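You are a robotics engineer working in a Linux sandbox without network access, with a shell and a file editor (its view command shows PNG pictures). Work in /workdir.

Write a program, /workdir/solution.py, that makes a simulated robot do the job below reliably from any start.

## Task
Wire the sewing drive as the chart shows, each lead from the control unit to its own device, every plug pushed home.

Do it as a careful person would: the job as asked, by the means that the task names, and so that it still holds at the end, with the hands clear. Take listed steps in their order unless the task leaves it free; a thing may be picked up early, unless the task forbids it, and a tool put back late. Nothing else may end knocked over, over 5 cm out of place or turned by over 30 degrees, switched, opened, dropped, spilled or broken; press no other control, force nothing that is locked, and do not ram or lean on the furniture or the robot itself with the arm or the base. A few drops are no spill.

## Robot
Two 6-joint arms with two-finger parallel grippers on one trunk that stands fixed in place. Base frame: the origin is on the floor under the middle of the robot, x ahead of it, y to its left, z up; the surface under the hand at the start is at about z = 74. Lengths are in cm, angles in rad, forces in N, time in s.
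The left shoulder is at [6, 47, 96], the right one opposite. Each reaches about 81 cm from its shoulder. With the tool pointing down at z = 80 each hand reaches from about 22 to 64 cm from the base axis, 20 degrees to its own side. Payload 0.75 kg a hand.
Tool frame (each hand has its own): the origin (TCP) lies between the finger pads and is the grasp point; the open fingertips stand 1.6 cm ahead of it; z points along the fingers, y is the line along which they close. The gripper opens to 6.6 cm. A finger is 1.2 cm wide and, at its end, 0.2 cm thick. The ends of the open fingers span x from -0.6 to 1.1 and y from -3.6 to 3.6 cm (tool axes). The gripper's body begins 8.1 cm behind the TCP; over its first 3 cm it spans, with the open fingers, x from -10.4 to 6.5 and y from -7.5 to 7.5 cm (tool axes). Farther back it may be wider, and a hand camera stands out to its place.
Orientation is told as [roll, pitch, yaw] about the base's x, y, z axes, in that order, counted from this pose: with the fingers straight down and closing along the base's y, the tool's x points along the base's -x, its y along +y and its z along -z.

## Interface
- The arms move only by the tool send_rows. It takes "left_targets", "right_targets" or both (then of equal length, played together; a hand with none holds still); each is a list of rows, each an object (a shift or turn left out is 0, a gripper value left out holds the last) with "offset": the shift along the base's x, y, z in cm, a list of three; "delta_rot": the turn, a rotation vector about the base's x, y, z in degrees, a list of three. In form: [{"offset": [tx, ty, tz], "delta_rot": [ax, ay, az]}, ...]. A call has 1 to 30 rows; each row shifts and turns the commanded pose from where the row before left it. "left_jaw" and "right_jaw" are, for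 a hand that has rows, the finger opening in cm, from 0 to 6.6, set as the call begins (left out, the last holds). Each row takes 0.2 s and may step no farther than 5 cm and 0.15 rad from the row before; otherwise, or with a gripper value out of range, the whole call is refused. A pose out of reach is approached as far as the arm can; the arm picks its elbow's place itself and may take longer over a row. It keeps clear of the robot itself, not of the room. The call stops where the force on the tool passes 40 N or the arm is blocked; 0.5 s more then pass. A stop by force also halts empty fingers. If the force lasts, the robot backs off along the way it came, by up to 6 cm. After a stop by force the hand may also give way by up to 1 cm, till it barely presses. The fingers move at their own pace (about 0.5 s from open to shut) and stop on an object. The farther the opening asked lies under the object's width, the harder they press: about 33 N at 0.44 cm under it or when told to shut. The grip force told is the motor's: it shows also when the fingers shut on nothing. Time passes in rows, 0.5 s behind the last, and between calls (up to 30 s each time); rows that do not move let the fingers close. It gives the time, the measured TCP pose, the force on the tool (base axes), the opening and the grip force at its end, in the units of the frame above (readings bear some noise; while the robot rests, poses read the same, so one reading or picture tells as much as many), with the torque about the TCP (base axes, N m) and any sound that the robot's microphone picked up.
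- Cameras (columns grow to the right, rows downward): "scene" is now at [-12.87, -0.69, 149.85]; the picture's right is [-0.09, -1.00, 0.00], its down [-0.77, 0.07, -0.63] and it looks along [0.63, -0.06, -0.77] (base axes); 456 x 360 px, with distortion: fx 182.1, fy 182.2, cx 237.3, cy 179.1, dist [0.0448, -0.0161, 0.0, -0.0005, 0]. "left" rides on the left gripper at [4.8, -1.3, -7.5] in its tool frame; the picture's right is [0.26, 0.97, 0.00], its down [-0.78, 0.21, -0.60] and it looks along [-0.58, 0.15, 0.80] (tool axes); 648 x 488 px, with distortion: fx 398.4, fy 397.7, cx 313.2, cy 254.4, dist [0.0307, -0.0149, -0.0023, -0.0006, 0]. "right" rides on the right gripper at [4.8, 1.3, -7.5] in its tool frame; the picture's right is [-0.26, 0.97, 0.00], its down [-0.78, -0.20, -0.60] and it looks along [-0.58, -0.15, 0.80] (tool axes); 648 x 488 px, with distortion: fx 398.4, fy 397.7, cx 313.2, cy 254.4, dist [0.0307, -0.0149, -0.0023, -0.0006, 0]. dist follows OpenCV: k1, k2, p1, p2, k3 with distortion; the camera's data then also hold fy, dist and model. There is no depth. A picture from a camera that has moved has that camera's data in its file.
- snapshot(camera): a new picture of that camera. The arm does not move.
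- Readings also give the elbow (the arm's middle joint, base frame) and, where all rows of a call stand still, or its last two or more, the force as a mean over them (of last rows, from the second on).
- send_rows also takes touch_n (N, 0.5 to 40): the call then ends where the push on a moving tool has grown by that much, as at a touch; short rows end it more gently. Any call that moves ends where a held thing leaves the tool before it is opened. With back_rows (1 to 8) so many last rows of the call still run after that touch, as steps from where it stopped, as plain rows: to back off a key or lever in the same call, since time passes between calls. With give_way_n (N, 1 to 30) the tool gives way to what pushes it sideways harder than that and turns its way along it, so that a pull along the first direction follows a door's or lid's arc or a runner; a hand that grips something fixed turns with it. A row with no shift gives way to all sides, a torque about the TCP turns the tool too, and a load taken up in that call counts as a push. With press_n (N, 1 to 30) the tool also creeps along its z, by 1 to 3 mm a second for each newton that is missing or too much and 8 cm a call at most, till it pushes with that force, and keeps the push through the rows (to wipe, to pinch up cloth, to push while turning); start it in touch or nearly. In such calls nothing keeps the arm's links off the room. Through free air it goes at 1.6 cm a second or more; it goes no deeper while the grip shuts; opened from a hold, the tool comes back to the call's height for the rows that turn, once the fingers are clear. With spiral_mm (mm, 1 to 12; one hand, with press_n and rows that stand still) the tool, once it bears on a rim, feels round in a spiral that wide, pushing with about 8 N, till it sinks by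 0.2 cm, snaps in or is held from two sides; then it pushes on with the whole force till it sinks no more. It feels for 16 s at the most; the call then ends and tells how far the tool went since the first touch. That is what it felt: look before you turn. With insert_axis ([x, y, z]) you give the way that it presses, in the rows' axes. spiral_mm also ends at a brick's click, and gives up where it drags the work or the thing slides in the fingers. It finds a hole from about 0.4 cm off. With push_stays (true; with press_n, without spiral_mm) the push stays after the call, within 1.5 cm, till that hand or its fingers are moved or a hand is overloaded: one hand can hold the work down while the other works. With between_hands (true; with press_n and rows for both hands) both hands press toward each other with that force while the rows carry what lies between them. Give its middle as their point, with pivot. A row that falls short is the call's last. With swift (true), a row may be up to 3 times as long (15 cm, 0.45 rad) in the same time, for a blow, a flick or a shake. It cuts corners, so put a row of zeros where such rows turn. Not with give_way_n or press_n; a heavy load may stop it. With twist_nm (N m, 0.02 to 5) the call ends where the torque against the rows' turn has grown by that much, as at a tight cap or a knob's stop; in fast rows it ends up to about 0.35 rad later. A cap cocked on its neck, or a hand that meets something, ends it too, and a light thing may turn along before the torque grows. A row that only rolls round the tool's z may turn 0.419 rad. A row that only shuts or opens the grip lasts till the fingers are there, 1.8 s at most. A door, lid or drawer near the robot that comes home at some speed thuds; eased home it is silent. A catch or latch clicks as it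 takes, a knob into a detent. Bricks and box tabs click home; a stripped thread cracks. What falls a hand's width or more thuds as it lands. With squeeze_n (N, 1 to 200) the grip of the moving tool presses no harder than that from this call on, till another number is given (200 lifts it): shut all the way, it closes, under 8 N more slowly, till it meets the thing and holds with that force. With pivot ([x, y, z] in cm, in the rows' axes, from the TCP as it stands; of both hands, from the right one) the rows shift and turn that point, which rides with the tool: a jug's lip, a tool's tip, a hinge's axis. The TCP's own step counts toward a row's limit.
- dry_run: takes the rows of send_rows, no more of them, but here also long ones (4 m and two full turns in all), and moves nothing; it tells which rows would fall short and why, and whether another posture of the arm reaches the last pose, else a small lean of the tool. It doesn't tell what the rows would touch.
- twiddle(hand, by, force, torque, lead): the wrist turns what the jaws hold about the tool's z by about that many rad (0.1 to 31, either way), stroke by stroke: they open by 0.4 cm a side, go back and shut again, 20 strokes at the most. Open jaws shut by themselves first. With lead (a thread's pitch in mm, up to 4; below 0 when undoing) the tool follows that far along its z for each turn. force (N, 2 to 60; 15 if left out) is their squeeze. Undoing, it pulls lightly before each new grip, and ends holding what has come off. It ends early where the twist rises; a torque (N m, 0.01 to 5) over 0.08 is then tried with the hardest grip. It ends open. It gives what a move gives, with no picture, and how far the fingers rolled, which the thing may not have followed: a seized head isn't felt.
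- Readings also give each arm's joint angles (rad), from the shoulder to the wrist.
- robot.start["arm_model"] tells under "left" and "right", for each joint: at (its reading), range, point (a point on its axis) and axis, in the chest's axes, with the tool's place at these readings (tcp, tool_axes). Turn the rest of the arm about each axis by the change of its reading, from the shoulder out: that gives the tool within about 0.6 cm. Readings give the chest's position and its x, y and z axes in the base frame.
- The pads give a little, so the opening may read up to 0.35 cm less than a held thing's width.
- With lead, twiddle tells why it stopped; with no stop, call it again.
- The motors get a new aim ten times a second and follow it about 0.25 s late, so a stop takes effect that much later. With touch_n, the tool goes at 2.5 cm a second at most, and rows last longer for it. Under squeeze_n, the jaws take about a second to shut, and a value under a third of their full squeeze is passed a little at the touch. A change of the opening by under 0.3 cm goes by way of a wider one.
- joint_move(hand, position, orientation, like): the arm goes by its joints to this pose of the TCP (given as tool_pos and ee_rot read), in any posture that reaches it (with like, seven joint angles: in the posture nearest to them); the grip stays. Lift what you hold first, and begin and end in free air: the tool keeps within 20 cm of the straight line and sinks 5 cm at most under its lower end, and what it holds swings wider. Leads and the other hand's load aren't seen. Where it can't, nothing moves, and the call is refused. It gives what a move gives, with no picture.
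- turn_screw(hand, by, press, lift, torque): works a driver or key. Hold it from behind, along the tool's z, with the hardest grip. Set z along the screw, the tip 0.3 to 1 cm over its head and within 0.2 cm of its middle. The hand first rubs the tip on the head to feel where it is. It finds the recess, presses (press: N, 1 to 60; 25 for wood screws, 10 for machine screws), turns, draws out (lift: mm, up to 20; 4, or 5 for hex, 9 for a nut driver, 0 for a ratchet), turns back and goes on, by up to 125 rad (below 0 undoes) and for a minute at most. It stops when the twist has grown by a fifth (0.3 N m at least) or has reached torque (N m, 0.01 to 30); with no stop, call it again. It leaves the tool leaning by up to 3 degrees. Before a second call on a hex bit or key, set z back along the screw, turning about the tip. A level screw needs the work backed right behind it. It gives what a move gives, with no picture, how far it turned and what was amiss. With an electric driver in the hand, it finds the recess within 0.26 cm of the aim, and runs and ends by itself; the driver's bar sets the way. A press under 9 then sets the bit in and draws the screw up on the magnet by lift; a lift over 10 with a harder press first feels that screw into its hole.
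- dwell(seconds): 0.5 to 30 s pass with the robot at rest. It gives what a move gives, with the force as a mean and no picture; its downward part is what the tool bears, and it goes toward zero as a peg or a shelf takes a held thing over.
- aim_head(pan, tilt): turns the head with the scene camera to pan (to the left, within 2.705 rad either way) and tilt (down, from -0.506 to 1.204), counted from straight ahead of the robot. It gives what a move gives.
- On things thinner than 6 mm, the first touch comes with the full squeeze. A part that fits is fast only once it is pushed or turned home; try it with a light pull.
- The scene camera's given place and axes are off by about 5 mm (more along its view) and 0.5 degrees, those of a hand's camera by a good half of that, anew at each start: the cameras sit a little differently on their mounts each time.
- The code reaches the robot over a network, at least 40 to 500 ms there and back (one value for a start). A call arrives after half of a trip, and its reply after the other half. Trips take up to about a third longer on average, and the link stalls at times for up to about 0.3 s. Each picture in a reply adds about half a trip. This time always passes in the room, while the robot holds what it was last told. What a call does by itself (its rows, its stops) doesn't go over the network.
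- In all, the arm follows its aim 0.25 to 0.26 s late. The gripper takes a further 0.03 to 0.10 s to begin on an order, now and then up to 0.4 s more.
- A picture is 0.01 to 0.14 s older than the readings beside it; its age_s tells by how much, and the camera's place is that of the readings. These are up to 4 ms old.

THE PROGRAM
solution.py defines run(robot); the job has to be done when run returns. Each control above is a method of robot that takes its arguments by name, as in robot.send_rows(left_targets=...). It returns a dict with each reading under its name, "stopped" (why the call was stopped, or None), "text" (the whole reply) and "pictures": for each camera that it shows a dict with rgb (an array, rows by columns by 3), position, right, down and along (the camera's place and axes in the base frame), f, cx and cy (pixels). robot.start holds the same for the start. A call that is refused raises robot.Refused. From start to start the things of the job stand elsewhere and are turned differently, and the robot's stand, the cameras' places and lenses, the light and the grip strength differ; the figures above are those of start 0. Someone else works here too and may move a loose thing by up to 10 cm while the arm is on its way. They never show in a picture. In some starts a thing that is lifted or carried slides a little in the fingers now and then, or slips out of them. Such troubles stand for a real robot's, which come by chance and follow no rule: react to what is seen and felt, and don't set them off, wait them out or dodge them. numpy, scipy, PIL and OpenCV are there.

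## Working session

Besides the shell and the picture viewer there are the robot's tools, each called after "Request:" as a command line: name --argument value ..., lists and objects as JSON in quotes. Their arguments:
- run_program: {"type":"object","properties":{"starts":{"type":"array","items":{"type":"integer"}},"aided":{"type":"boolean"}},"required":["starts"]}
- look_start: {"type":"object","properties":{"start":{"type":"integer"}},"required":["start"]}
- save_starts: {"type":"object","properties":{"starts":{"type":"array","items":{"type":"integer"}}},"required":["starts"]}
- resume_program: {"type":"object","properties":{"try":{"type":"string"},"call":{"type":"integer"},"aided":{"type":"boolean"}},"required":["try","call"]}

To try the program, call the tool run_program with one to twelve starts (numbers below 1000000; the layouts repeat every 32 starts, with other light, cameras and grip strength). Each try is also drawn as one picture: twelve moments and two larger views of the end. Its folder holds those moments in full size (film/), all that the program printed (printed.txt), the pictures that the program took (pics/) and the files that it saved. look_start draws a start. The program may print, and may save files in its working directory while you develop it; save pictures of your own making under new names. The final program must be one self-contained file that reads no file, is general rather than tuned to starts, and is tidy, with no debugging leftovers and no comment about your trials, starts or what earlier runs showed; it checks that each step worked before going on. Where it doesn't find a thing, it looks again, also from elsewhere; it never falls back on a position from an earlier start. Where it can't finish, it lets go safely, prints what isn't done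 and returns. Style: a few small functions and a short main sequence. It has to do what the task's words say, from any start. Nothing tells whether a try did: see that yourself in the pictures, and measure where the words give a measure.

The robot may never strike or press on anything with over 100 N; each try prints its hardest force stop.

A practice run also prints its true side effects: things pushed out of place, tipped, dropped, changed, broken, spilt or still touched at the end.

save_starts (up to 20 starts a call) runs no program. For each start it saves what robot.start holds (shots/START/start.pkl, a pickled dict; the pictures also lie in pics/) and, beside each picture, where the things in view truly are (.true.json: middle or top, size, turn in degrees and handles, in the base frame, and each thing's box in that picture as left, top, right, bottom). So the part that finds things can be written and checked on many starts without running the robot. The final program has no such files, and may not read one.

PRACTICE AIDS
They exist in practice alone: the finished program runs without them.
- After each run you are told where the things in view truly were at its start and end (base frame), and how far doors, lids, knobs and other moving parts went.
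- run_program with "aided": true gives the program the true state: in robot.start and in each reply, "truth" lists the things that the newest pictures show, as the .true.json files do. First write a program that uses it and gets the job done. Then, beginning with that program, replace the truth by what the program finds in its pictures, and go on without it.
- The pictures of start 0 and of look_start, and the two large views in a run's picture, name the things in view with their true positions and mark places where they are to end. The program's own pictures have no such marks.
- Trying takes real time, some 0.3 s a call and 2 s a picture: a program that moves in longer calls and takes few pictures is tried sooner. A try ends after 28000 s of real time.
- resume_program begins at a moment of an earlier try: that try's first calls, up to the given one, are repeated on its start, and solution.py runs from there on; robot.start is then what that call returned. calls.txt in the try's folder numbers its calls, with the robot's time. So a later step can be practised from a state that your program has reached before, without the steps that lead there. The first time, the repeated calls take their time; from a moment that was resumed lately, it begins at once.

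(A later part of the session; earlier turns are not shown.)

```bash
cd /workdir && wc -l src/*.py && cat src/a_base.py src/f_plan.py
```

```text
   90 src/a_base.py
  102 src/b_rig.py
  166 src/c_view.py
  184 src/ce_plugs.py
  225 src/d_arm.py
  136 src/e_table.py
  286 src/f_plan.py
  470 src/g_work.py
 1659 total
"""Wires the sewing drive as its chart shows.

Places are in cm in the bench frame: the origin lies on the table under the
middle of the control unit's front, x points into that front, y left, z up.
Poses are 4 x 4 matrices.
"""
from collections import namedtuple
from copy import copy
from itertools import combinations, permutations, product

import cv2
import numpy as np
from scipy.optimize import linear_sum_assignment
from scipy.spatial import ConvexHull
from scipy.spatial.transform import Rotation

X, Y, Z = np.eye(3)
DOWN = np.diag([-1.0, 1.0, -1.0])   # the tool's axes with the fingers straight down


class Trouble(Exception):
    """A step did not work out."""


# ---------------------------------------------------------------- geometry

def turn(vector):
    return cv2.Rodrigues(np.asarray(vector, float))[0]


def turn_of(matrix):
    return Rotation.from_matrix(matrix).as_rotvec()


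def unit(v):
    return v / np.maximum(np.linalg.norm(v, axis=-1, keepdims=True), 1e-9)


def wrap(angle):
    return (angle + np.pi) % (2 * np.pi) - np.pi


def ramp(x, low, high):
    return np.clip((x - low) / (high - low), 0, 1)


def pose(place=(0, 0, 0), axes=np.eye(3)):
    T = np.eye(4)
    T[:3, :3], T[:3, 3] = axes, place
    return T


def inverse(T):
    return pose(-T[:3, :3].T @ T[:3, 3], T[:3, :3].T)


def apply(T, points):
    return np.asarray(points, float) @ T[:3, :3].T + T[:3, 3]


def shifted(T, by):
    return pose(T[:3, 3] + by, T[:3, :3])


def nudged(T, step):
    """T shifted by step[:3] and turned about its own place by step[3:]."""
    return pose(T[:3, 3] + step[:3], turn(step[3:]) @ T[:3, :3])


def gap(A, B):
    """The step that takes pose B to pose A."""
    return np.r_[A[:3, 3] - B[:3, 3], turn_of(A[:3, :3] @ B[:3, :3].T)]


def line(start, goal, stride):
    """Poses at most stride apart on the straight way to goal."""
    step = gap(goal, start)
    count = int(max(np.linalg.norm(step[:3]), 25 * np.linalg.norm(step[3:])) / stride - 0.01) + 1
    return [nudged(start, step * k / count) for k in range(1, count + 1)]


def apart(A, B):
    return np.linalg.norm(A[:3, 3] - B[:3, 3])


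def tool_pose(place, yaw=0.0, pitch=0.0, roll=0.0):
    """Fingers down, then leant sideways by roll and ahead by pitch, then turned by yaw."""
    return pose(place, turn(yaw * Z) @ turn(roll * X) @ turn(-pitch * Y) @ DOWN)


# ---------------------------------------------------------------- choosing what to do

# A grasp pinches a plug that far along it; hold is the tool's pose in the plug's upright frame.
# A plain grasp serves for plugging in; crossed tells of a cable over the plug ahead of the fingers.
Grasp = namedtuple("Grasp", "cost arm plug along pitch posture hold opening plain crossed")
# A job takes a plug to a socket or to a spot on the table. With a landing, the whole lead is first
# hoisted clear of the others, and its other plug is laid down there.
Job = namedtuple("Job", "cost grasp socket spot landing")
NO_JOB = Job(np.inf, None, None, None, None)
PITCHES = np.radians([-30, -15, 0, 10, 20, 28, 35, 40])
ROLLS = np.radians([0, -12, 12, -22, 22, -32, 32])
ALONGS = {-0.1: 0.0, -0.55: 0.3, 0.35: 0.3, -0.95: 1.0, 0.9: 1.5, -2.35: 3.0, 3.0: 3.0}   # with their costs
FINGER_GAP = 0.55
THIN = 0.35   # half the width of a plug's boot or tip
CABLE_LENGTH = 42.0
HANG = 47.0   # a lead that hangs from this height clears the table, but for its plug's tip
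TOW, TRAIL = 8.0, 24.0   # how far its other plug is towed when it is laid down, and how far behind the hand
DETOUR = 7.0   # the cost of putting a plug down on the way
HOPELESS = 25.0
NO_LOAD = np.zeros((0, 3))


def clearance(tool, opening, leads, load=NO_LOAD):
    """The least distance of the hand and its load from what stands on the bench and from plugs that are home."""
    finger = FINGER_POINTS + opening / 2 * Y
    body = apply(tool, HAND)
    points = np.r_[body, apply(tool, np.r_[finger, finger * [1, -1, 1], load])]
    seated = [((-3.6, y - lead.shape.half_width, SOCKET_Z - 0.7), (0, y + lead.shape.half_width, SOCKET_Z + 0.7))
              for lead in leads.values() for y in lead.home]
    boxes = np.array(FIXTURES + seated, float)
    boxes = boxes[((boxes[:, 0] < points.max(0) + 2) & (boxes[:, 1] > points.min(0) - 2)).all(1)]
    near = points[points[:, 0] > -6, None]
    outside = np.maximum(np.maximum(boxes[:, 0] - near, near - boxes[:, 1]), 0)
    return min(np.sqrt((outside ** 2).sum(-1).min(initial=4.0)), body[:, 2].min() - 1.2, points[:, 2].min() + 0.4)


def pinch(along, pitch, backward, axis_height):
    """The tool's pose in a level plug's frame, its fingers reaching down past the plug's axis."""
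    height = 0.17 + 1.65 * np.cos(pitch) + 0.62 * abs(np.sin(pitch)) - axis_height
    return pose(along * X) @ tool_pose((height * np.tan(pitch) * (1 if backward else -1), 0, height), np.pi * backward, pitch)


def standing(plug, shape):
    """A lying plug's half width and the height of its axis."""
    return (shape.half_height, shape.half_width) if on_its_side(plug, shape) else (shape.half_width, shape.half_height)


def ways_to_grasp(arm, plug, table, failed):
    """Grasps on the body, boot or tip; next to the drive also ones with the hand leaning away from it."""
    shape = table.leads[plug.colour].shape
    half, height = standing(plug.pose, shape)
    frame, (cables, others) = upright(plug.pose), table.crowd(plug)
    tried = [g for g in failed if g.plug.colour == plug.colour and apart(g.plug.pose, plug.pose) < 2.5]
    leans = np.sign(frame[0, 1]) * np.array([0, 0.22, 0.44] if frame[0, 3] > -7 else [0])
    for along, lean in product([a for a in ALONGS if a < BODY_END + shape.tip - 1], leans):
        inner = half if abs(along) < BODY_END else THIN
        reach = height - (inner + FINGER_GAP + 0.1) * abs(np.sin(lean))
        beside = (inner + 0.15, inner + FINGER_GAP + 0.5)
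        crossed = covered(cables, frame, (along, BODY_END + shape.tip + 0.5), (0, half + 0.5)) > 0.4
        cost = ALONGS[along] + 6 * covered(cables, frame, (along - 0.85, along + 0.85), beside) + 2 * crossed
        cost += 6 * ramp(plug.score, 0.7, 0.45) + 6 * abs(lean)
        for pitch, backward in product(PITCHES, (False, True)) if reach > 0.3 else ():
            hold = pose(axes=turn(lean * X)) @ pinch(along, pitch, backward, reach)
            room, overhang = arm.room(frame @ hold), 2.2 * np.sin(pitch) * (1 if backward else -1)
            if room > 0.02 and (along > -BODY_END or overhang < 0.1):
                extra = 12 * covered(others, frame, (along - 0.8 + min(overhang, 0), along + 0.8 + max(overhang, 0)), beside)
                extra += 4 * ramp(room, 0.3, 0) + 1.5 * abs(pitch - 0.4)
                extra += sum(1 + 2 * (g.along == along) + (g.pitch == pitch) + (g.arm is arm) for g in tried)
                plain = not (backward or lean or on_its_side(plug.pose, shape)) and pitch >= 0 and -1 < along < 0.5
                yield Grasp(cost + extra, arm, plug, along, pitch, (arm.name, pitch, backward, lean),
                            hold, 2 * (inner + FINGER_GAP), plain, crossed)


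def way_into(arm, lead, y, hold, leads, margin, rolls=ROLLS):
    """The cost of seating a plug that is held like this, and its roll in the socket; None if it can't be done."""
    ways = []
    for roll in rolls if lead.shape.round else [0]:
        tool = home_pose(y, roll) @ hold
        room = arm.room(np.array([shifted(tool, (x, 0, z)) for x, z in product((0, -lead.shape.tip - 4.5), (0, 3))])).min()
        if room > margin - 0.1:
            ways.append((4 * ramp(room, 0.45, 0) + abs(roll), roll))
    stretch = lead.shape.tip * ramp(np.linalg.norm((apply(arm.base(), arm.shoulder) - y * Y)[:2]), 58, 72)
    for cost, roll in sorted(ways):
        tool = home_pose(y, roll) @ hold
        if min(clearance(shifted(tool, up * Z), 2 * lead.shape.half_width + 0.6, leads) for up in (0, 3)) > 0.1 + margin:
            return cost + stretch, roll
    return None


def way_down(spots, hold):
    """The tool's poses for letting a plug go at these spots."""
    return spots @ pose(0.3 * Z) @ hold


def way_to_hoist(arm, shape, hold, sideways, start, landing):
    """Three poses of the tool: a held plug's lead hangs over start, it hangs beyond the landing, its other plug lies there.

    A flat plug comes to lie flat if the held one's broad way lies across the landing.
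    """
    facing = np.arctan2(landing[1, 0], landing[0, 0]) + np.pi / 2 * sideways
    yaws = [facing + np.pi, facing] + ([0, 0.5, -0.5, 1, -1] if shape.round else [])
    places = np.array([start, apply(landing, (BODY_END + shape.tip + TOW) * X), apply(landing, -TRAIL * X)])
    places[:, 2] = HANG + shape.tip, HANG + shape.tip, 27
    leans = np.array([[tool_pose((0, 0, 0), yaw, pitch) for pitch in np.radians(range(20, 96, 15))] for yaw in yaws])
    tools = np.array([pose(place) @ leans for place in places]) @ pose(-apply(inverse(hold), -5 * X))
    room = np.minimum(arm.room(tools), 0.25)
    best = room.max(2).min(0).argmax()
    return tools[range(3), best, room[:, best].argmax(1)]


def landings_around(x, y, shape):
    """Where a lead's other plug can be laid down while the held one goes to this place."""
    spots = np.array([pose((px, py, shape.half_height), turn((np.arctan2(py - y, px - x) + askew) * Z))
                      for px, py, askew in product((-21, -19, -17, -14.5, -12, -10), range(-48, 49, 2), (0, 0.5, -0.5))
                      if 20 < np.hypot(px - x, py - y) < 34])
    ahead, behind_ = (spots[:, 0, 3] + length * spots[:, 0, 0] for length in (BODY_END + shape.tip + TOW, -TRAIL))
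    return spots[(np.maximum(ahead, behind_) < -5) & (np.minimum(ahead, behind_) > TABLE_EDGE_X + 2)]


def burial(lead, plug):
    """The harm in finishing a lead while another's plug lies within its loop, the more the nearer to the drive."""
    half, (x, y) = np.ptp(lead.sockets) / 2, plug.pose[:2, 3]
    depth = np.sqrt(2 * (CABLE_LENGTH / np.pi) ** 2 - half ** 2)
    within = ramp(np.hypot(min(x + 4, 0) / depth, (y - np.mean(lead.sockets)) / (half + 1)), 1.3, 0.9)
    return within * (2 + 6 * ramp(x, -12, -5))


class Planner:
    """Finds the cheapest next job. Leads are wired one after the other, so that each lies over the earlier ones."""

    def __init__(self, arms, table):
        self.arms, self.table, self.leads = arms, table, table.leads
        self.failed, self.known = [], {}
        self.in_hand = None   # the lead that was moved last, and so lies on top

    def begun(self):
        return [lead for lead in self.leads.values() if len(lead.home) == 1]

    def next_job(self):
        """A job for a plug on the table: straight into a socket, or else to a better spot."""
        self.known = {}
        best, choices = NO_JOB, []
        for lead, delay in sorted(self.delays().items(), key=lambda item: item[1]):
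            for plug in self.table.loose(lead) if delay < best.cost else ():
                choices.append(self.grasps(plug, delay))
                best = self.direct_job(choices[-1], lead.empty_sockets(), not lead.home, best)
        for grasps in choices:
            best = self.staging_job(grasps, best)
        return best

    def job_in_socket(self, plug, sockets, hoist):
        """A job for a plug that sticks in a socket: pushing it on, or pulling it out to hoist its lead."""
        self.known = {}
        return self.direct_job(self.grasps(plug, 0), sockets, hoist, NO_JOB)

    def delays(self):
        """The leads that may be taken next, each with the cost of doing so."""
        if self.begun():
            return dict.fromkeys(self.begun(), 0)
        leads = [lead for lead in self.leads.values() if not lead.home]
        harm = {(a, b): sum(burial(a, plug) for plug in self.table.loose(b)) for a, b in permutations(leads, 2)}
        orders = {order: sum(harm[pair] for pair in combinations(order, 2)) for order in permutations(leads)}
        return {a: min(cost for order, cost in orders.items() if order[0] is a) + 4 * (a is not self.in_hand) + a.setbacks
                for a in leads}

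    def grasps(self, plug, delay):
        """The cheapest first. Turning a plug off its side twists the cable, unless the lead's other end is free."""
        lead = self.leads[plug.colour]
        delay += HOPELESS * len(lead.home) * on_its_side(plug.pose, lead.shape)
        return sorted((g._replace(cost=g.cost + delay) for arm in self.arms
                       for g in ways_to_grasp(arm, plug, self.table, self.failed)), key=lambda g: g.cost)

    def fits(self, grasp):
        return clearance(upright(grasp.plug.pose) @ grasp.hold, grasp.opening, self.leads) > (0.35 if grasp.plain else 0.2)

    def socket_cost(self, arm, lead, y, along, pitch):
        key = (arm, y, along, pitch)
            way = way_into(arm, lead, y, pinch(along, pitch, False, lead.shape.half_height), self.leads, 0.15)
            self.known[key] = way[0] if way else np.inf

    def onward_cost(self, lead, spots, sockets, hoist):
        """What it would cost to take a plug from each of these spots, or lying a little askew, to one of these sockets."""
        spots = np.array([spots @ pose(axes=turn(askew * Z)) for askew in (0, 0.5, -0.5)])
        costs = np.full(spots.shape[:-2], HOPELESS)
        for arm, pitch in product(self.arms, PITCHES[2:]):
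            entry = min(self.socket_cost(arm, lead, y, along, pitch) + ALONGS[along] for y in sockets for along in (-0.1, -0.55))
            if hoist and entry < HOPELESS:
                entry = min(self.socket_cost(arm, lead, y, -0.55, pitch) + self.landing_on_the_way(arm, lead, y)[0] for y in sockets)
            if entry < HOPELESS:
                room = arm.room(spots @ pinch(-0.1, pitch, False, lead.shape.half_height))
                costs = np.minimum(costs, entry + 4 * ramp(room, 0.35, 0.05) + 1.5 * abs(pitch - 0.4) + HOPELESS * (room < 0.05))
        return np.average(costs, axis=0, weights=(3, 1, 1))

    def crowd_cost(self, spots, shape, but, scatter):
        """What lies under and next to a plug that comes down at each of these spots, give or take the scatter."""
        crowd = cv2.GaussianBlur(np.maximum(*self.table.crowd(but)), (0, 0), sigmaX=1.6 * scatter / CELL, sigmaY=scatter / CELL)
        area = covered(crowd, spots, (-2.2, 2 + shape.tip), (0.2, 1), 0.4) + covered(crowd, spots, (-1.8, 1.8), (1, 2.6), 0.4)
        return area * (1.5 if shape.round else 2.0)

    def best_landing(self, arm, lead, spots, costs, sideways):
        """The cheapest of these landings that the arm can serve, with its cost; ones that were used before cost more."""
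        shape, best = lead.shape, (np.inf, None)
        costs = costs + self.crowd_cost(spots, shape, lead, 1.6) + 0.2 * np.maximum(np.abs(spots[:, 0, 3] + 14) - 3, 0)
        costs += sum(3 * ramp(np.linalg.norm(spots[:, :3, 3] - old[:3, 3], axis=1), 10, 4) for old in lead.landings)
        hold = pinch(-0.1, 0.4, False, shape.half_height)
        for cost, spot in zip(np.sort(costs), spots[np.argsort(costs)]):
            if cost < best[0]:
                room = arm.room(way_to_hoist(arm, shape, hold, sideways, spot[:3, 3], spot)).min()
                if room > 0.05 and cost + 3 * ramp(room, 0.25, 0.05) < best[0]:
                    best = (cost + 3 * ramp(room, 0.25, 0.05), spot)
        return best

    def landing_on_the_way(self, arm, lead, y):
        """The cost and the landing for a lead on the way to socket y; best on the side of its other socket."""
        if (arm, y) not in self.known:
            spots, other = landings_around(-9, y, lead.shape), sum(lead.sockets) - y
            costs = np.minimum(self.onward_cost(lead, spots, [other], False), DETOUR + (2 if lead.shape.round else 7))
            self.known[arm, y] = self.best_landing(arm, lead, spots, costs + 1.5 * ((spots[:, 1, 3] - y) * (other - y) < 0), False)
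        return self.known[arm, y]

    def landing_behind(self, grasp, spot):
        """The cost and the landing for a lead whose held plug is put down at this spot."""
        lead = self.leads[grasp.plug.colour]
        spots = landings_around(*spot[:2, 3], lead.shape)
        return self.best_landing(grasp.arm, lead, spots, 1 + spots[:, :3, 0] @ spot[:3, 0], on_its_side(grasp.plug.pose, lead.shape))

    def direct_job(self, grasps, sockets, hoist, best):
        for g, y in product(grasps, sockets):
            lead, landing = self.leads[g.plug.colour], None
            if g.cost < best.cost and g.plain:
                cost = g.cost + self.socket_cost(g.arm, lead, y, g.along, g.pitch)
                if hoist and cost < best.cost:
                    extra, landing = self.landing_on_the_way(g.arm, lead, y)
                    cost += extra
                if cost < best.cost and self.fits(g):
                    best = Job(cost, g, y, None, landing)
        return best

    def spots_for(self, plug, ys, hoist):
        """Level poses on the table, and what each costs as a stop on this plug's way to a socket."""
        lead = self.leads[plug.colour]
        spots = np.array([pose((x, y, lead.shape.half_height), turn(yaw * Z))
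                          for x, y, yaw in product(np.arange(-18, -8, 1.5), ys, np.arange(12) * np.pi / 6)])
        cost = self.onward_cost(lead, spots, lead.empty_sockets(), not lead.home)
        cost += self.crowd_cost(spots, lead.shape, lead if hoist else plug, 0.4)
        if not hoist:
            ends = [p.pose for p in self.table.loose(lead) if p is not plug] + [shifted(home_pose(y), -5 * X) for y in lead.home]
            cable = spots[:, :3, 3] - (ends + [plug.pose @ pose(-15 * X)])[0][:3, 3]
            cost += (1 + 3 * len(lead.home)) * np.maximum(np.linalg.norm(cable, axis=1) - CABLE_LENGTH + 5, 0)
            cost += 1.5 * (1 - (spots[:, :3, 0] * unit(cable)).sum(1))
        return spots, cost + 0.03 * np.linalg.norm(spots[:, :3, 3] - plug.pose[:3, 3], axis=1)

    def best_spot(self, grasp, spots, costs, limit):
        """The cheapest spot under the limit at which a plug can be let go, with its cost."""
        tools = way_down(spots, grasp.hold)
        costs = costs + 2 * HOPELESS * ramp(grasp.arm.room(tools), 0.15, 0.0)
        for k in np.argsort(costs)[:80]:
            if costs[k] < limit and clearance(tools[k], 3, self.leads) > 0.35:
                return costs[k], spots[k]
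        return np.inf, None

    def staging_job(self, grasps, best):
        """A job that takes a plug to where the other arm or another grasp can go on with it."""
        postures = {}
        for g in grasps:
            if g.cost + DETOUR < best.cost and g.posture not in postures and self.fits(g):
                postures[g.posture] = g
        if postures:
            plug, lead = grasps[0].plug, self.leads[grasps[0].plug.colour]
            spots, costs = self.spots_for(plug, self.arms[0].base()[1, 3] + np.arange(-24, 25, 2), not lead.home)
        for g in postures.values():
            cost, spot = self.best_spot(g, spots, g.cost + costs + DETOUR + 2 * lead.setbacks, best.cost)
            extra, landing = (0, None) if lead.home or spot is None else self.landing_behind(g, spot)
            if cost + extra / 2 < best.cost:
                best = Job(cost + extra / 2, g, None, spot, landing)
        return best

    def refuge(self, grasp, held):
        """A spot near a held plug at which it can be let go."""
        spots, costs = self.spots_for(grasp.plug._replace(pose=held), np.clip(held[1, 3], -38, 38) + np.arange(-10, 11, 2), False)
        spot = self.best_spot(grasp, spots, costs, np.inf)[1]
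        return spots[costs.argmin()] if spot is None else spot
```

```bash
cd /workdir && cat src/g_work.py
```

```text
# ---------------------------------------------------------------- getting about and looking

# Poses for first looks at the drive, for the left arm: x, y, z and yaw, pitch, roll in degrees.
FIRST_LOOKS = [(-23, 12, 17, -28, 8, 0), (-25, 10, 21, -15, 20, 0), (-13, 13, 9, -25, 20, 0),
               (-16, 17, 14, 40, 10, 10), (-10, 30, 9, 0, 5, -10), (-16, 38, 16, -55, 0, 0)]
CHART_LOOKS = [(-20, 6, 22, -15, 35, 0), (-16, 14, 26, -35, 45, 0), (-24, 0, 28, 0, 40, 0)]
SLACK = 0.28   # a plug that looks farther out of its socket than this has not latched


class Workplace:
    def __init__(self, robot):
        self.arms = [Arm(robot, name) for name in ("left", "right")]
        self.leads, self.parked = {}, set()
        self.table = Table(self.leads)
        self.planner = Planner(self.arms, self.table)
        self.chart_votes = np.zeros((len(CIRCUITS), len(COLOURS)))
        self.ajar = None   # a plug that sticks in its socket but is not home, and that socket
        self.doubted = []   # the sockets that have failed a closing check

    def travel(self, arm, goal, opening=None, load=NO_LOAD):
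        """Takes the hand to goal, with the other hand out of the way."""
        for other in self.arms:
            if other is not arm:
                self.park(other)
        self.parked.discard(arm)
        self.route(arm, goal, opening, load)

    def route(self, arm, goal, opening=None, load=NO_LOAD):
        """Goes up, across and down, by the first route that is clear."""
        start, routes = arm.tool(), []
        stride, lowest = (2.0, 11) if len(load) else (4.0, 8)
        width = arm.opening if opening is None else opening
        floor = min(0.8, *[clearance(T, width, self.leads, load) for T in (start, goal)]) - 0.15
        for back, righting, height in product((0, 5, 10), (0, 0.6), (lowest, lowest + 3, lowest + 8)):
            up, over = [nudged(T, np.r_[max(0, height - T[2, 3]) * Z, righting * np.cross(Z, T[:3, 2])]) for T in (start, goal)]
            away, back_in = [shifted(T, -min(back, max(0, T[0, 3] + 22)) * X) for T in (up, over)]
            stops = [start, up, away, back_in, over, goal]
            path = [T for leg in zip(stops, stops[1:], (2, stride, stride, stride, 1.5)) for T in arm.swing(*leg)]
            path = [T for T, before in zip(path, [start] + path) if np.abs(gap(T, before)).max() > 1e-3] or [goal]
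            harm = max(floor - min(clearance(T, width, self.leads, load) for T in path), 0)
            routes.append((harm + np.maximum(-0.1 - arm.room(np.array(path)), 0).sum(), path))
            if routes[-1][0] == 0:
                break
        note('      route', len(routes), min(r[0] for r in routes)) if len(routes) > 17 else None
        arm.follow(min(routes, key=lambda r: r[0])[1], opening=opening)

    def park(self, arm):
        if arm not in self.parked:
            self.route(arm, tool_pose((-22, arm.base()[1, 3] + 44 * arm.side, 22)))
            self.parked.add(arm)

    def look_at_drive(self, arm, x, y, z, yaw, pitch, roll):
        goal = tool_pose((x, y * arm.side, z), *np.radians([yaw * arm.side, pitch, roll * arm.side]))
        if not arm.sightings:
            goal[:3, 3] = min(x, -22), goal[1, 3], max(z, 17)
        while arm.room(goal) < 0.1 and abs(goal[1, 3]) < 45:
            goal = shifted(goal, (-0.5, 2 * arm.side, 0))
        self.travel(arm, goal)
        view = arm.look()
        if arm.sightings and view.shares and not self.chart_is_read():
            self.read_chart(view)

    def get_bearings(self, arm):
        """Calibrates an arm on the drive, and reads the chart on the way."""
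        for look in FIRST_LOOKS * 2:
            if len(arm.sightings) < len(FIRST_LOOKS):
                self.look_at_drive(arm, *look)
        if len(arm.sightings) < 3:
            raise Trouble(f"the {arm.name} camera does not find the drive")

    def read_chart(self, view):
        """Finds the chart, which stands loose, and counts the colours that its rows show."""
        sighting = locate_camera(CHART_EDGES, view, np.diag([3.1, 4, 0.3, 0.02, 0.02, 0.04]) ** 2)
        note('chart at', sighting and gap(sighting[0], view.camera) * [1, 1, 1, 57, 57, 57])
        if sighting and abs(sighting[0][2, 3] - view.camera[2, 3]) < 1:
            spots = [[(0, u + du, v + dv) for u, du, dv in product(CHART_PLUGS, (-0.6, 0, 0.6), (-0.3, 0.3))] for v in CHART_ROWS]
            pixels, shown = view.project(apply(CHART, spots), sighting[0])
            self.chart_votes += np.array([(view.sample(view.shares[c], pixels) * shown).sum(1) for c in COLOURS]).T

    def chart_is_read(self):
        return (self.chart_votes[linear_sum_assignment(-self.chart_votes)] > 3).sum() >= len(CIRCUITS) - 1

    def assign_leads(self):
        for arm, look in product(self.arms, CHART_LOOKS):
            if not self.chart_is_read():
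                self.look_at_drive(arm, *look)
        if not self.chart_is_read():
            raise Trouble("the chart cannot be read")
        rows, columns = linear_sum_assignment(-self.chart_votes)
        note('chart', self.chart_votes[rows, columns], [COLOURS[c] for c in columns])
        self.leads.update({COLOURS[c]: Lead(COLOURS[c], CIRCUITS[r]) for r, c in zip(rows, columns)})

    def look_down(self, place, height=18.0, yaw=0.0, rather=None, asides=(0, 4, 8, 14)):
        """A picture of a place from as steeply above as an arm can get; None if neither gets there."""
        def awkwardness(option):
            arm, pitch, aside = option
            return pitch + 0.04 * aside + 0.3 * (arm is not (rather or self.arms[int(place[1] < arm.base()[1, 3])]))

        for arm, pitch, aside in sorted(product(self.arms, np.radians([-22, -12, 0, 12, 22]), asides), key=awkwardness):
            goal = tool_pose((0, 0, height), yaw, pitch)
            camera = goal @ arm.mount()
            ray = camera[:3, 2] - 0.12 * camera[:3, 1]
            goal = shifted(goal, np.r_[place[:2], 0] - camera[:3, 3] + ray * camera[2, 3] / ray[2] + aside * arm.side * Y)
            if arm.room(goal) > 0.03 and clearance(goal, OPEN, self.leads) > 1:
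                self.travel(arm, goal, OPEN)
                return arm.look()
        return None

    def look_at_table(self, place, height=18.0, yaw=0.0, rather=None):
        view = self.look_down(place, height, yaw, rather)
        if view:
            self.table.update(view)

    def search(self, leads, near):
        """Looks over the table, from near outward and then from closer, till these leads' plugs are accounted for."""
        middle = self.arms[0].base()[1, 3]
        high = [((-13, middle + y), 21, 0) for y in (-44, -27, -9, 9, 27, 44)]
        low = [((x, y), 13, yaw) for y in np.arange(-48, 49, 12) for x, yaw in ((-6, 0), (-20, 0.6 * np.sign(y)))]
        for stations in (high, low):
            for place, height, yaw in sorted(stations, key=lambda s: np.linalg.norm(np.subtract(s[0], near[:2]))):
                missing = [lead for lead in leads if len(self.table.loose(lead)) < len(lead.empty_sockets())]
                if any(stations is high or self.table.shows_cable(lead, place) for lead in missing):
                    self.look_at_table(place, height, yaw)

    def job_on_table(self):
        """The next job, for a plug and a spot that have been seen since anything was last moved."""
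        searched = False
        for _ in range(10):
            job = self.planner.next_job()
            unseen = [T for T in (job.spot, job.landing) if T is not None and covered(self.table.seen, T, (-2, 2), (0, 2)) < 8]
            if job is NO_JOB:
                if searched:
                    break
                self.table.plugs, searched = [], True
                self.search(self.planner.begun() or self.leads.values(), self.arms[0].tool()[:3, 3])
            elif not self.table.is_fresh(job.grasp.plug):
                plug = job.grasp.plug
                self.look_at_table(plug.pose[:3, 3], rather=job.grasp.arm)
                self.table.forget(plug)
                self.search([self.leads[plug.colour]], plug.pose[:3, 3])
            elif unseen and not searched:
                self.look_at_table(unseen[0][:3, 3], rather=job.grasp.arm)
            else:
                break
        return job

    def choose_job(self):
        """First a plug that is ajar; a lead whose second plug can't be got at is begun afresh."""
        job, self.ajar = self.planner.job_in_socket(self.ajar[0], self.ajar[1:], False) if self.ajar else NO_JOB, None
        if job is not NO_JOB:
            return job
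        job = self.job_on_table()
        for lead in self.planner.begun():
            if job.cost + 3 * lead.setbacks > HOPELESS:
                y = lead.home.pop()
                afresh = self.planner.job_in_socket(Plug(lead.colour, home_pose(y), 1.0), lead.sockets, True)
                if afresh is not NO_JOB:
                    return afresh
                lead.home.add(y)
        return job

    def inspect(self, lead, y, view, slack):
        """Notes whether a socket's plug is home within this slack, ajar or missing; in doubt it looks again."""
        home, shape, found, outs = home_pose(y), lead.shape, [], []
        for yaw in (None, 0.0, 0.5 * np.sign(y + 0.1), -0.3 * np.sign(y + 0.1)):
            view = view if yaw is None else self.look_down((-1, y), 14, yaw, asides=(0, 4))
            if view and view.project(apply(home, shape.body))[1].mean() > 0.8:
                seen = fit_plug(view, lead.colour, shape, home, (1.0, 0.08, 0.08, 0.3 if shape.round else 0.05, 0.05, 0.05),
                                [(-out, 0, 0, 0, 0, 0) for out in np.arange(0, shape.tip, 0.6)])
                note('home fit', lead.colour, y, seen.score, gap(seen.pose, home) * [1, 1, 1, 57, 57, 57], truth_gap(seen))
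                if seen.score > 0.3 and np.linalg.norm(gap(seen.pose, home)[1:3]) < 0.5:
                    found.append(seen)
                    outs.append(home[0, 3] - seen.pose[0, 3])
            if len(found) > 1 or (found and outs[0] < 0.6 * slack):
                break
        if found and np.mean(outs) < slack:
            lead.home.add(y)
        else:
            lead.home.discard(y)
            self.ajar = (found[-1], y) if found else None
        return view

    def all_still_home(self):
        view = None
        for y, lead in sorted((y, lead) for lead in self.leads.values() for y in lead.home):
            view = self.inspect(lead, y, view, SLACK + 0.1 * self.doubted.count(y))
            if y not in lead.home:
                self.doubted.append(y)
                return False
        return True

    def undone(self):
        return [f"the {lead.colour} lead is not in the {lead.place_name(y)}"
                for lead in self.leads.values() for y in lead.empty_sockets()]


# ---------------------------------------------------------------- handling a plug

SLIDES = [(x, 0, z, 0, pitch, 0) for x, z, pitch in
          [(0.6, 0, 0), (-0.6, 0, 0), (0, -0.5, 0), (0, 0.5, 0), (0, 0, 0.3), (0, 0, -0.3), (-1.2, 0, 0), (1.2, 0, 0)]]
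TILTS = [(0, 0, 0.4, 0, 0.45, 0), (0, 0, 0.4, 0, -0.45, 0), (0, 0, 0, 0.75, 0, 0), (0, 0, 0, -0.75, 0, 0)]
# Shifts along y and z with which a socket is tried.
AIMS = [(0, 0), (0, 0), (0, 0.17), (0, -0.17), (0.17, 0), (-0.17, 0)]


class Errand:
    """One job under way. hold is the tool's pose in the frame of the plug between the fingers."""

    def __init__(self, place, job):
        self.place, self.job, self.arm = place, job, job.grasp.arm
        self.lead = place.leads[job.grasp.plug.colour]
        self.colour, self.shape = self.lead.colour, self.lead.shape
        self.hold = job.grasp.hold
        self.sideways = on_its_side(job.grasp.plug.pose, self.shape)
        _, y, z = job.grasp.plug.pose[:3, 3]
        # The socket in which the plug's tip sticks, if any.
        self.socket = min(self.lead.sockets, key=lambda s: abs(s - y)) if z > SOCKET_Z - 0.7 else None
        self.lifted = self.latched = False
        self.spots = []   # where plugs were laid down

    def perform(self):
        job = self.job
        self.pick_up()
        if self.socket is None:
            self.draw_out()
        else:
            self.check_hold()
            if job.landing is None and self.drive(home_pose(self.socket), 1):
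                return self.let_go()
            self.pull_out(home_pose(self.socket))
        self.lifted = True
        if job.landing is not None:
            self.hoist()
        if job.socket is None:
            return self.put_down(job.spot)
        way = not self.sideways and way_into(self.arm, self.lead, job.socket, self.hold, self.place.leads, 0.0)
        self.seat(way[1]) if way else self.put_down()

    def plug(self):
        return self.arm.tool() @ inverse(self.hold)

    def sight_plug(self):
        """The plug under the open fingers, seen from close by."""
        view, plug, slides = self.arm.look(), self.job.grasp.plug, [(0,) * 6] + SLIDES[:2]
        seen = fit_plug(view, self.colour, self.shape, plug.pose, (0.4, 0.4, 0.12, 0.08, 0.05, 0.15), slides)
        if seen.score < 0.6:   # a cable may prop it up or hold it on its edge
            propped = fit_plug(view, self.colour, self.shape, shifted(plug.pose, 0.25 * Z), (0.6, 0.6, 0.4, 0.5, 0.2, 0.25),
                               slides + TILTS[:2 if self.shape.round else 4])
            note('propped', seen.score, propped.score)
            seen = propped if propped.score > seen.score + 0.1 else seen
        note('hover fit', seen.score, gap(seen.pose, plug.pose) * [1, 1, 1, 57, 57, 57], truth_gap(seen))
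        if seen.score < 0.35:
            raise Trouble(f"the {self.colour} plug is no longer where it was seen")
        if self.socket is None and is_reversed(view, seen):
            self.place.table.trust(Plug(self.colour, seen.pose @ pose(axes=turn(np.pi * Z)), 1.0))
            raise Trouble(f"the {self.colour} plug points the other way")
        return seen.pose

    def pick_up(self):
        arm, grasp, shape = self.arm, self.job.grasp, self.shape
        self.place.travel(arm, shifted(upright(grasp.plug.pose) @ self.hold, 2.8 * Z), grasp.opening)
        frame = upright(self.sight_plug())
        frame[2, 3] = max(standing(grasp.plug.pose, shape)[1], frame[2, 3] - 0.15)
        goal = frame @ self.hold
        arm.go(shifted(goal, 1.3 * Z))
        arm.glide(shifted(goal, 1.3 * Z), goal, 0.45)
        note('down', gap(arm.tool(), goal) * [1, 1, 1, 57, 57, 57])
        arm.grip(0)
        note('width', arm.opening)
        if abs(grasp.along) > BODY_END:
            least, most = 2 * THIN - 0.4, 2 * THIN + 0.15
        else:
            least, most = 2 * shape.half_height - 0.4, 2 * shape.half_width + (0.15 if shape.round else 0.4)
            self.sideways = not shape.round and not -0.35 < arm.opening - 2 * shape.half_width < 0.1
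        if not least < arm.opening < most:
            raise Trouble(f"the fingers did not close on the {self.colour} plug alone")
        reached = inverse(frame) @ arm.tool()
        self.hold = nudged(reached, -gap(reached, self.hold) * [0, 1, 0, 1, 0, 1])

    def draw_out(self):
        """Slides the plug back from under a cable that crosses it."""
        arm, length = self.arm, BODY_END + self.shape.tip - self.job.grasp.along + 2.5
        for distance in (length, length - 2) if self.job.grasp.crossed else ():
            goal = shifted(arm.tool(), 0.4 * Z - distance * self.plug()[:3, 0])
            if arm.room(goal) > -0.02 and clearance(goal, arm.opening, self.place.leads) > 0.2:
                return arm.go(goal, 0.8)

    def check_hold(self):
        """Sees how the plug sits between the fingers now."""
        view, expected = self.arm.look(), self.plug()
        seen = fit_plug(view, self.colour, self.shape, expected, (0.15, 0.06, 0.1, 0.02, 0.05, 0.02))
        if seen.score < 0.7 or apart(seen.pose, expected) > 0.25:
            slid = fit_plug(view, self.colour, self.shape, expected, (0.8, 0.06, 0.6, 0.02, 0.3, 0.02), [(0,) * 6] + SLIDES)
            seen = slid if slid.score > seen.score + 0.05 else seen
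        note('hold fit', view.located, seen.score, gap(inverse(expected) @ seen.pose, np.eye(4)) * [1, 1, 1, 57, 57, 57], truth_gap(seen), self.arm.opening)
        if seen.score < 0.3:
            raise Trouble(f"the {self.colour} plug is not seen between the fingers as it should be")
        self.hold = inverse(seen.pose) @ self.arm.tool()

    def check_grip(self):
        if not self.arm.holds():
            raise Trouble(f"the {self.colour} plug has slipped out of the fingers")

    def carry(self, tool):
        self.place.travel(self.arm, tool, load=apply(inverse(self.hold), np.concatenate(whole(self.shape))))
        self.check_grip()

    def hoist(self):
        """Lifts the whole lead out from among the others and lays its other plug down on top of them."""
        arm, spot, here = self.arm, self.job.landing, self.plug()[:3, 3]
        here[0] = np.clip(here[0], -17, -11)
        for start in np.linspace(here, spot[:3, 3], 6):
            way = way_to_hoist(arm, self.shape, self.hold, self.sideways, start, spot)
            if arm.room(way).min() > 0.05:
                break
        self.place.table.lose(self.lead)
        note('hoist', [brief(T) + ' pitch %d' % np.degrees(np.arccos(-T[2, 2])) for T in way], arm.room(way))
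        self.carry(way[0])
        note(peek('up', self))
        for tool in way[1:]:
            arm.ease(tool)
            self.check_grip()
        note(peek('on', self))
        self.place.table.plugs.append(Plug(self.colour, spot, 0.0))
        self.lead.landings.append(spot)
        self.spots.append(spot)

    def let_go(self):
        """Opens just enough, then draws the fingers away along themselves and upward."""
        arm, opening = self.arm, min(OPEN, max(self.arm.opening, 1.3) + 1.0)
        for _ in range(3):
            arm.grip(opening)
            if arm.opening > opening - 0.25:
                break
        tool = arm.tool()
        arm.go(shifted(tool, 1.5 * Z - 3 * tool[:3, 2]), 1.0)

    def put_down(self, spot=None):
        spot = self.place.planner.refuge(self.job.grasp, self.plug()) if spot is None else spot
        note('put down', brief(spot))
        goal = way_down(spot, self.job.grasp.hold)
        self.carry(shifted(goal, 1.5 * Z))
        self.arm.go(goal, 0.8)
        self.let_go()
        self.spots.append(spot)

    def seat(self, roll):
        """Brings the plug to its socket and pushes it home."""
        def before(distance):
            return shifted(home, -(self.shape.tip + distance) * X) @ self.hold

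        arm, y = self.arm, self.job.socket
        home = home_pose(y, roll)
        self.carry(shifted(before(4.5), 3 * Z))
        self.check_hold()
        for dy, dz in AIMS:
            if not way_into(arm, self.lead, y, self.hold, self.place.leads, 0.0, [roll]):
                raise Trouble(f"the {self.colour} plug sits too awkwardly in the fingers")
            home = shifted(home_pose(y, roll), (0, dy, dz))
            arm.go(before(4.2))
            arm.go(before(2.2), 0.7)
            self.check_hold()
            arm.follow([before(1.7)], learning=0.7)
            arm.glide(before(1.7), before(0.5), 0.3)
            arm.glide(before(0.5), before(0.14), 0.18)
            note('at rim', gap(arm.tool(), before(0.14)) * [1, 1, 1, 57, 57, 57], 'room', arm.room(arm.tool()), arm.force)
            self.socket = y
            if self.drive(home, 1):
                return self.let_go()
            self.pull_out(home)
        raise Trouble(f"the {self.colour} plug does not go into the {self.lead.place_name(y)}")

    def drive(self, home, way):
        """Pushes the plug in (way 1) or pulls it out (way -1), harder only while it rests.

        True once it has snapped in or stands firm at its full depth. A stop undoes that, since the robot then backs off.
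        """
        arm, force, stops, off = self.arm, 2.0, 0, gap(self.plug(), home)
        for _ in range(60):
            depth = off[0] + self.shape.tip
            aim = nudged(home, off * np.r_[1, [0.5 * (depth > 0.5)] * 5])
            stopped = arm.push(shifted(aim, way * (0.08 + 0.25 * ramp(force, 6, 2)) * X) @ self.hold, way * force)
            moved, off = way * (self.plug()[0, 3] - aim[0, 3]), gap(self.plug(), home)
            note('  push' if way > 0 else '  pull', force, off * [1, 1, 1, 57, 57, 57], arm.force, stopped and 'stopped', 'snap' in arm.reply['text'])
            self.latched = way > 0 and not stopped and ("snap" in arm.reply["text"] or (force > 13 and -0.15 < off[0] < 0.25))
            force = max(2.0, force + (-3 if stopped else np.clip(2.5 - 25 * moved, -3, 2.5)))
            stops += bool(stopped)
            through = off[0] > 0.6 if way > 0 else off[0] < -self.shape.tip - 0.2
            if self.latched or through or stops > 1 or force > (24 if depth > 0.2 else 11) or np.hypot(*off[1:3]) > 0.7:
                break
        arm.relax()
        return self.latched

    def pull_out(self, home):
        self.check_hold()
        self.drive(home, -1)
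        if self.plug()[0, 3] - home[0, 3] > 0.4 - self.shape.tip:
            raise Trouble(f"the {self.colour} plug does not come out of its socket")
        self.arm.go(shifted(home, -(self.shape.tip + 2) * X) @ self.hold, 0.7)
        self.socket = None

    def give_up(self):
        """Lays down what the hand may still hold, and lifts the hand away."""
        for _ in range(2):
            self.arm.relax()
            if self.arm.holds() and self.lifted and self.socket is None:
                try:
                    return self.put_down()
                except Trouble as trouble:
                    print(trouble)
        self.let_go()


# ---------------------------------------------------------------- the job

def carry_out(place, job):
    errand, table, plug = Errand(place, job), place.table, job.grasp.plug
    note('JOB', errand.arm.name, plug.colour, 'cost %.1f grasp %.1f' % (job.cost, job.grasp.cost), job.grasp.along, 'pitch %d' % np.degrees(job.grasp.pitch), 'back' * job.grasp.posture[2], 'lean %.1f' % job.grasp.posture[3], 'crossed' * int(job.grasp.crossed), 'side' * int(errand.sideways), 'from', brief(plug.pose), 'spot', job.spot is not None and brief(job.spot), 'landing', job.landing is not None and brief(job.landing), 'to', job.socket)
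    table.forget(plug)
    table.disturb()
    try:
        errand.perform()
    except Trouble as trouble:
        print(trouble)
        note('TROUBLE', trouble)
        place.planner.failed.append(job.grasp)
        errand.give_up()
    if errand.lifted:
        table.cables[plug.colour][:] = False
    if errand.socket is not None:
        place.inspect(errand.lead, errand.socket, errand.arm.look(), SLACK + 0.05 if errand.latched else -np.inf)
    seated = errand.socket in errand.lead.home
    errand.lead.setbacks = 0 if seated else errand.lead.setbacks + 1 + 3 * errand.sideways * len(errand.lead.home)
    place.planner.in_hand = errand.lead if errand.lifted else None
    note('HOME', plug.colour, job.socket, peek('done', errand)) if seated else None
    if errand.lead.empty_sockets() and not place.ajar:
        for near in errand.spots[::-1] or [errand.arm.tool()]:
            place.look_at_table(near[:3, 3])
        place.search([errand.lead], near[:3, 3])


def wire_all(place):
    for _ in range(60):
        try:
            if not place.undone() and place.all_still_home():
                return
            job = place.choose_job()
            if job is NO_JOB:
                return
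            carry_out(place, job)
        except Trouble as trouble:
            print(trouble)
            note('TROUBLE outside', trouble)


def run(robot):
    cv2.setNumThreads(1)
    place = Workplace(robot)
    try:
        for arm in place.arms:
            place.get_bearings(arm)
        place.assign_leads()
        place.search(place.leads.values(), place.arms[1].tool()[:3, 3])
        wire_all(place)
        for arm in place.arms:
            place.park(arm)
    except Trouble as trouble:
        print(trouble)
    note(peek('end', None))
    print("\n".join(place.undone()) or ("all plugs are home" if place.leads else "nothing is wired"))
```

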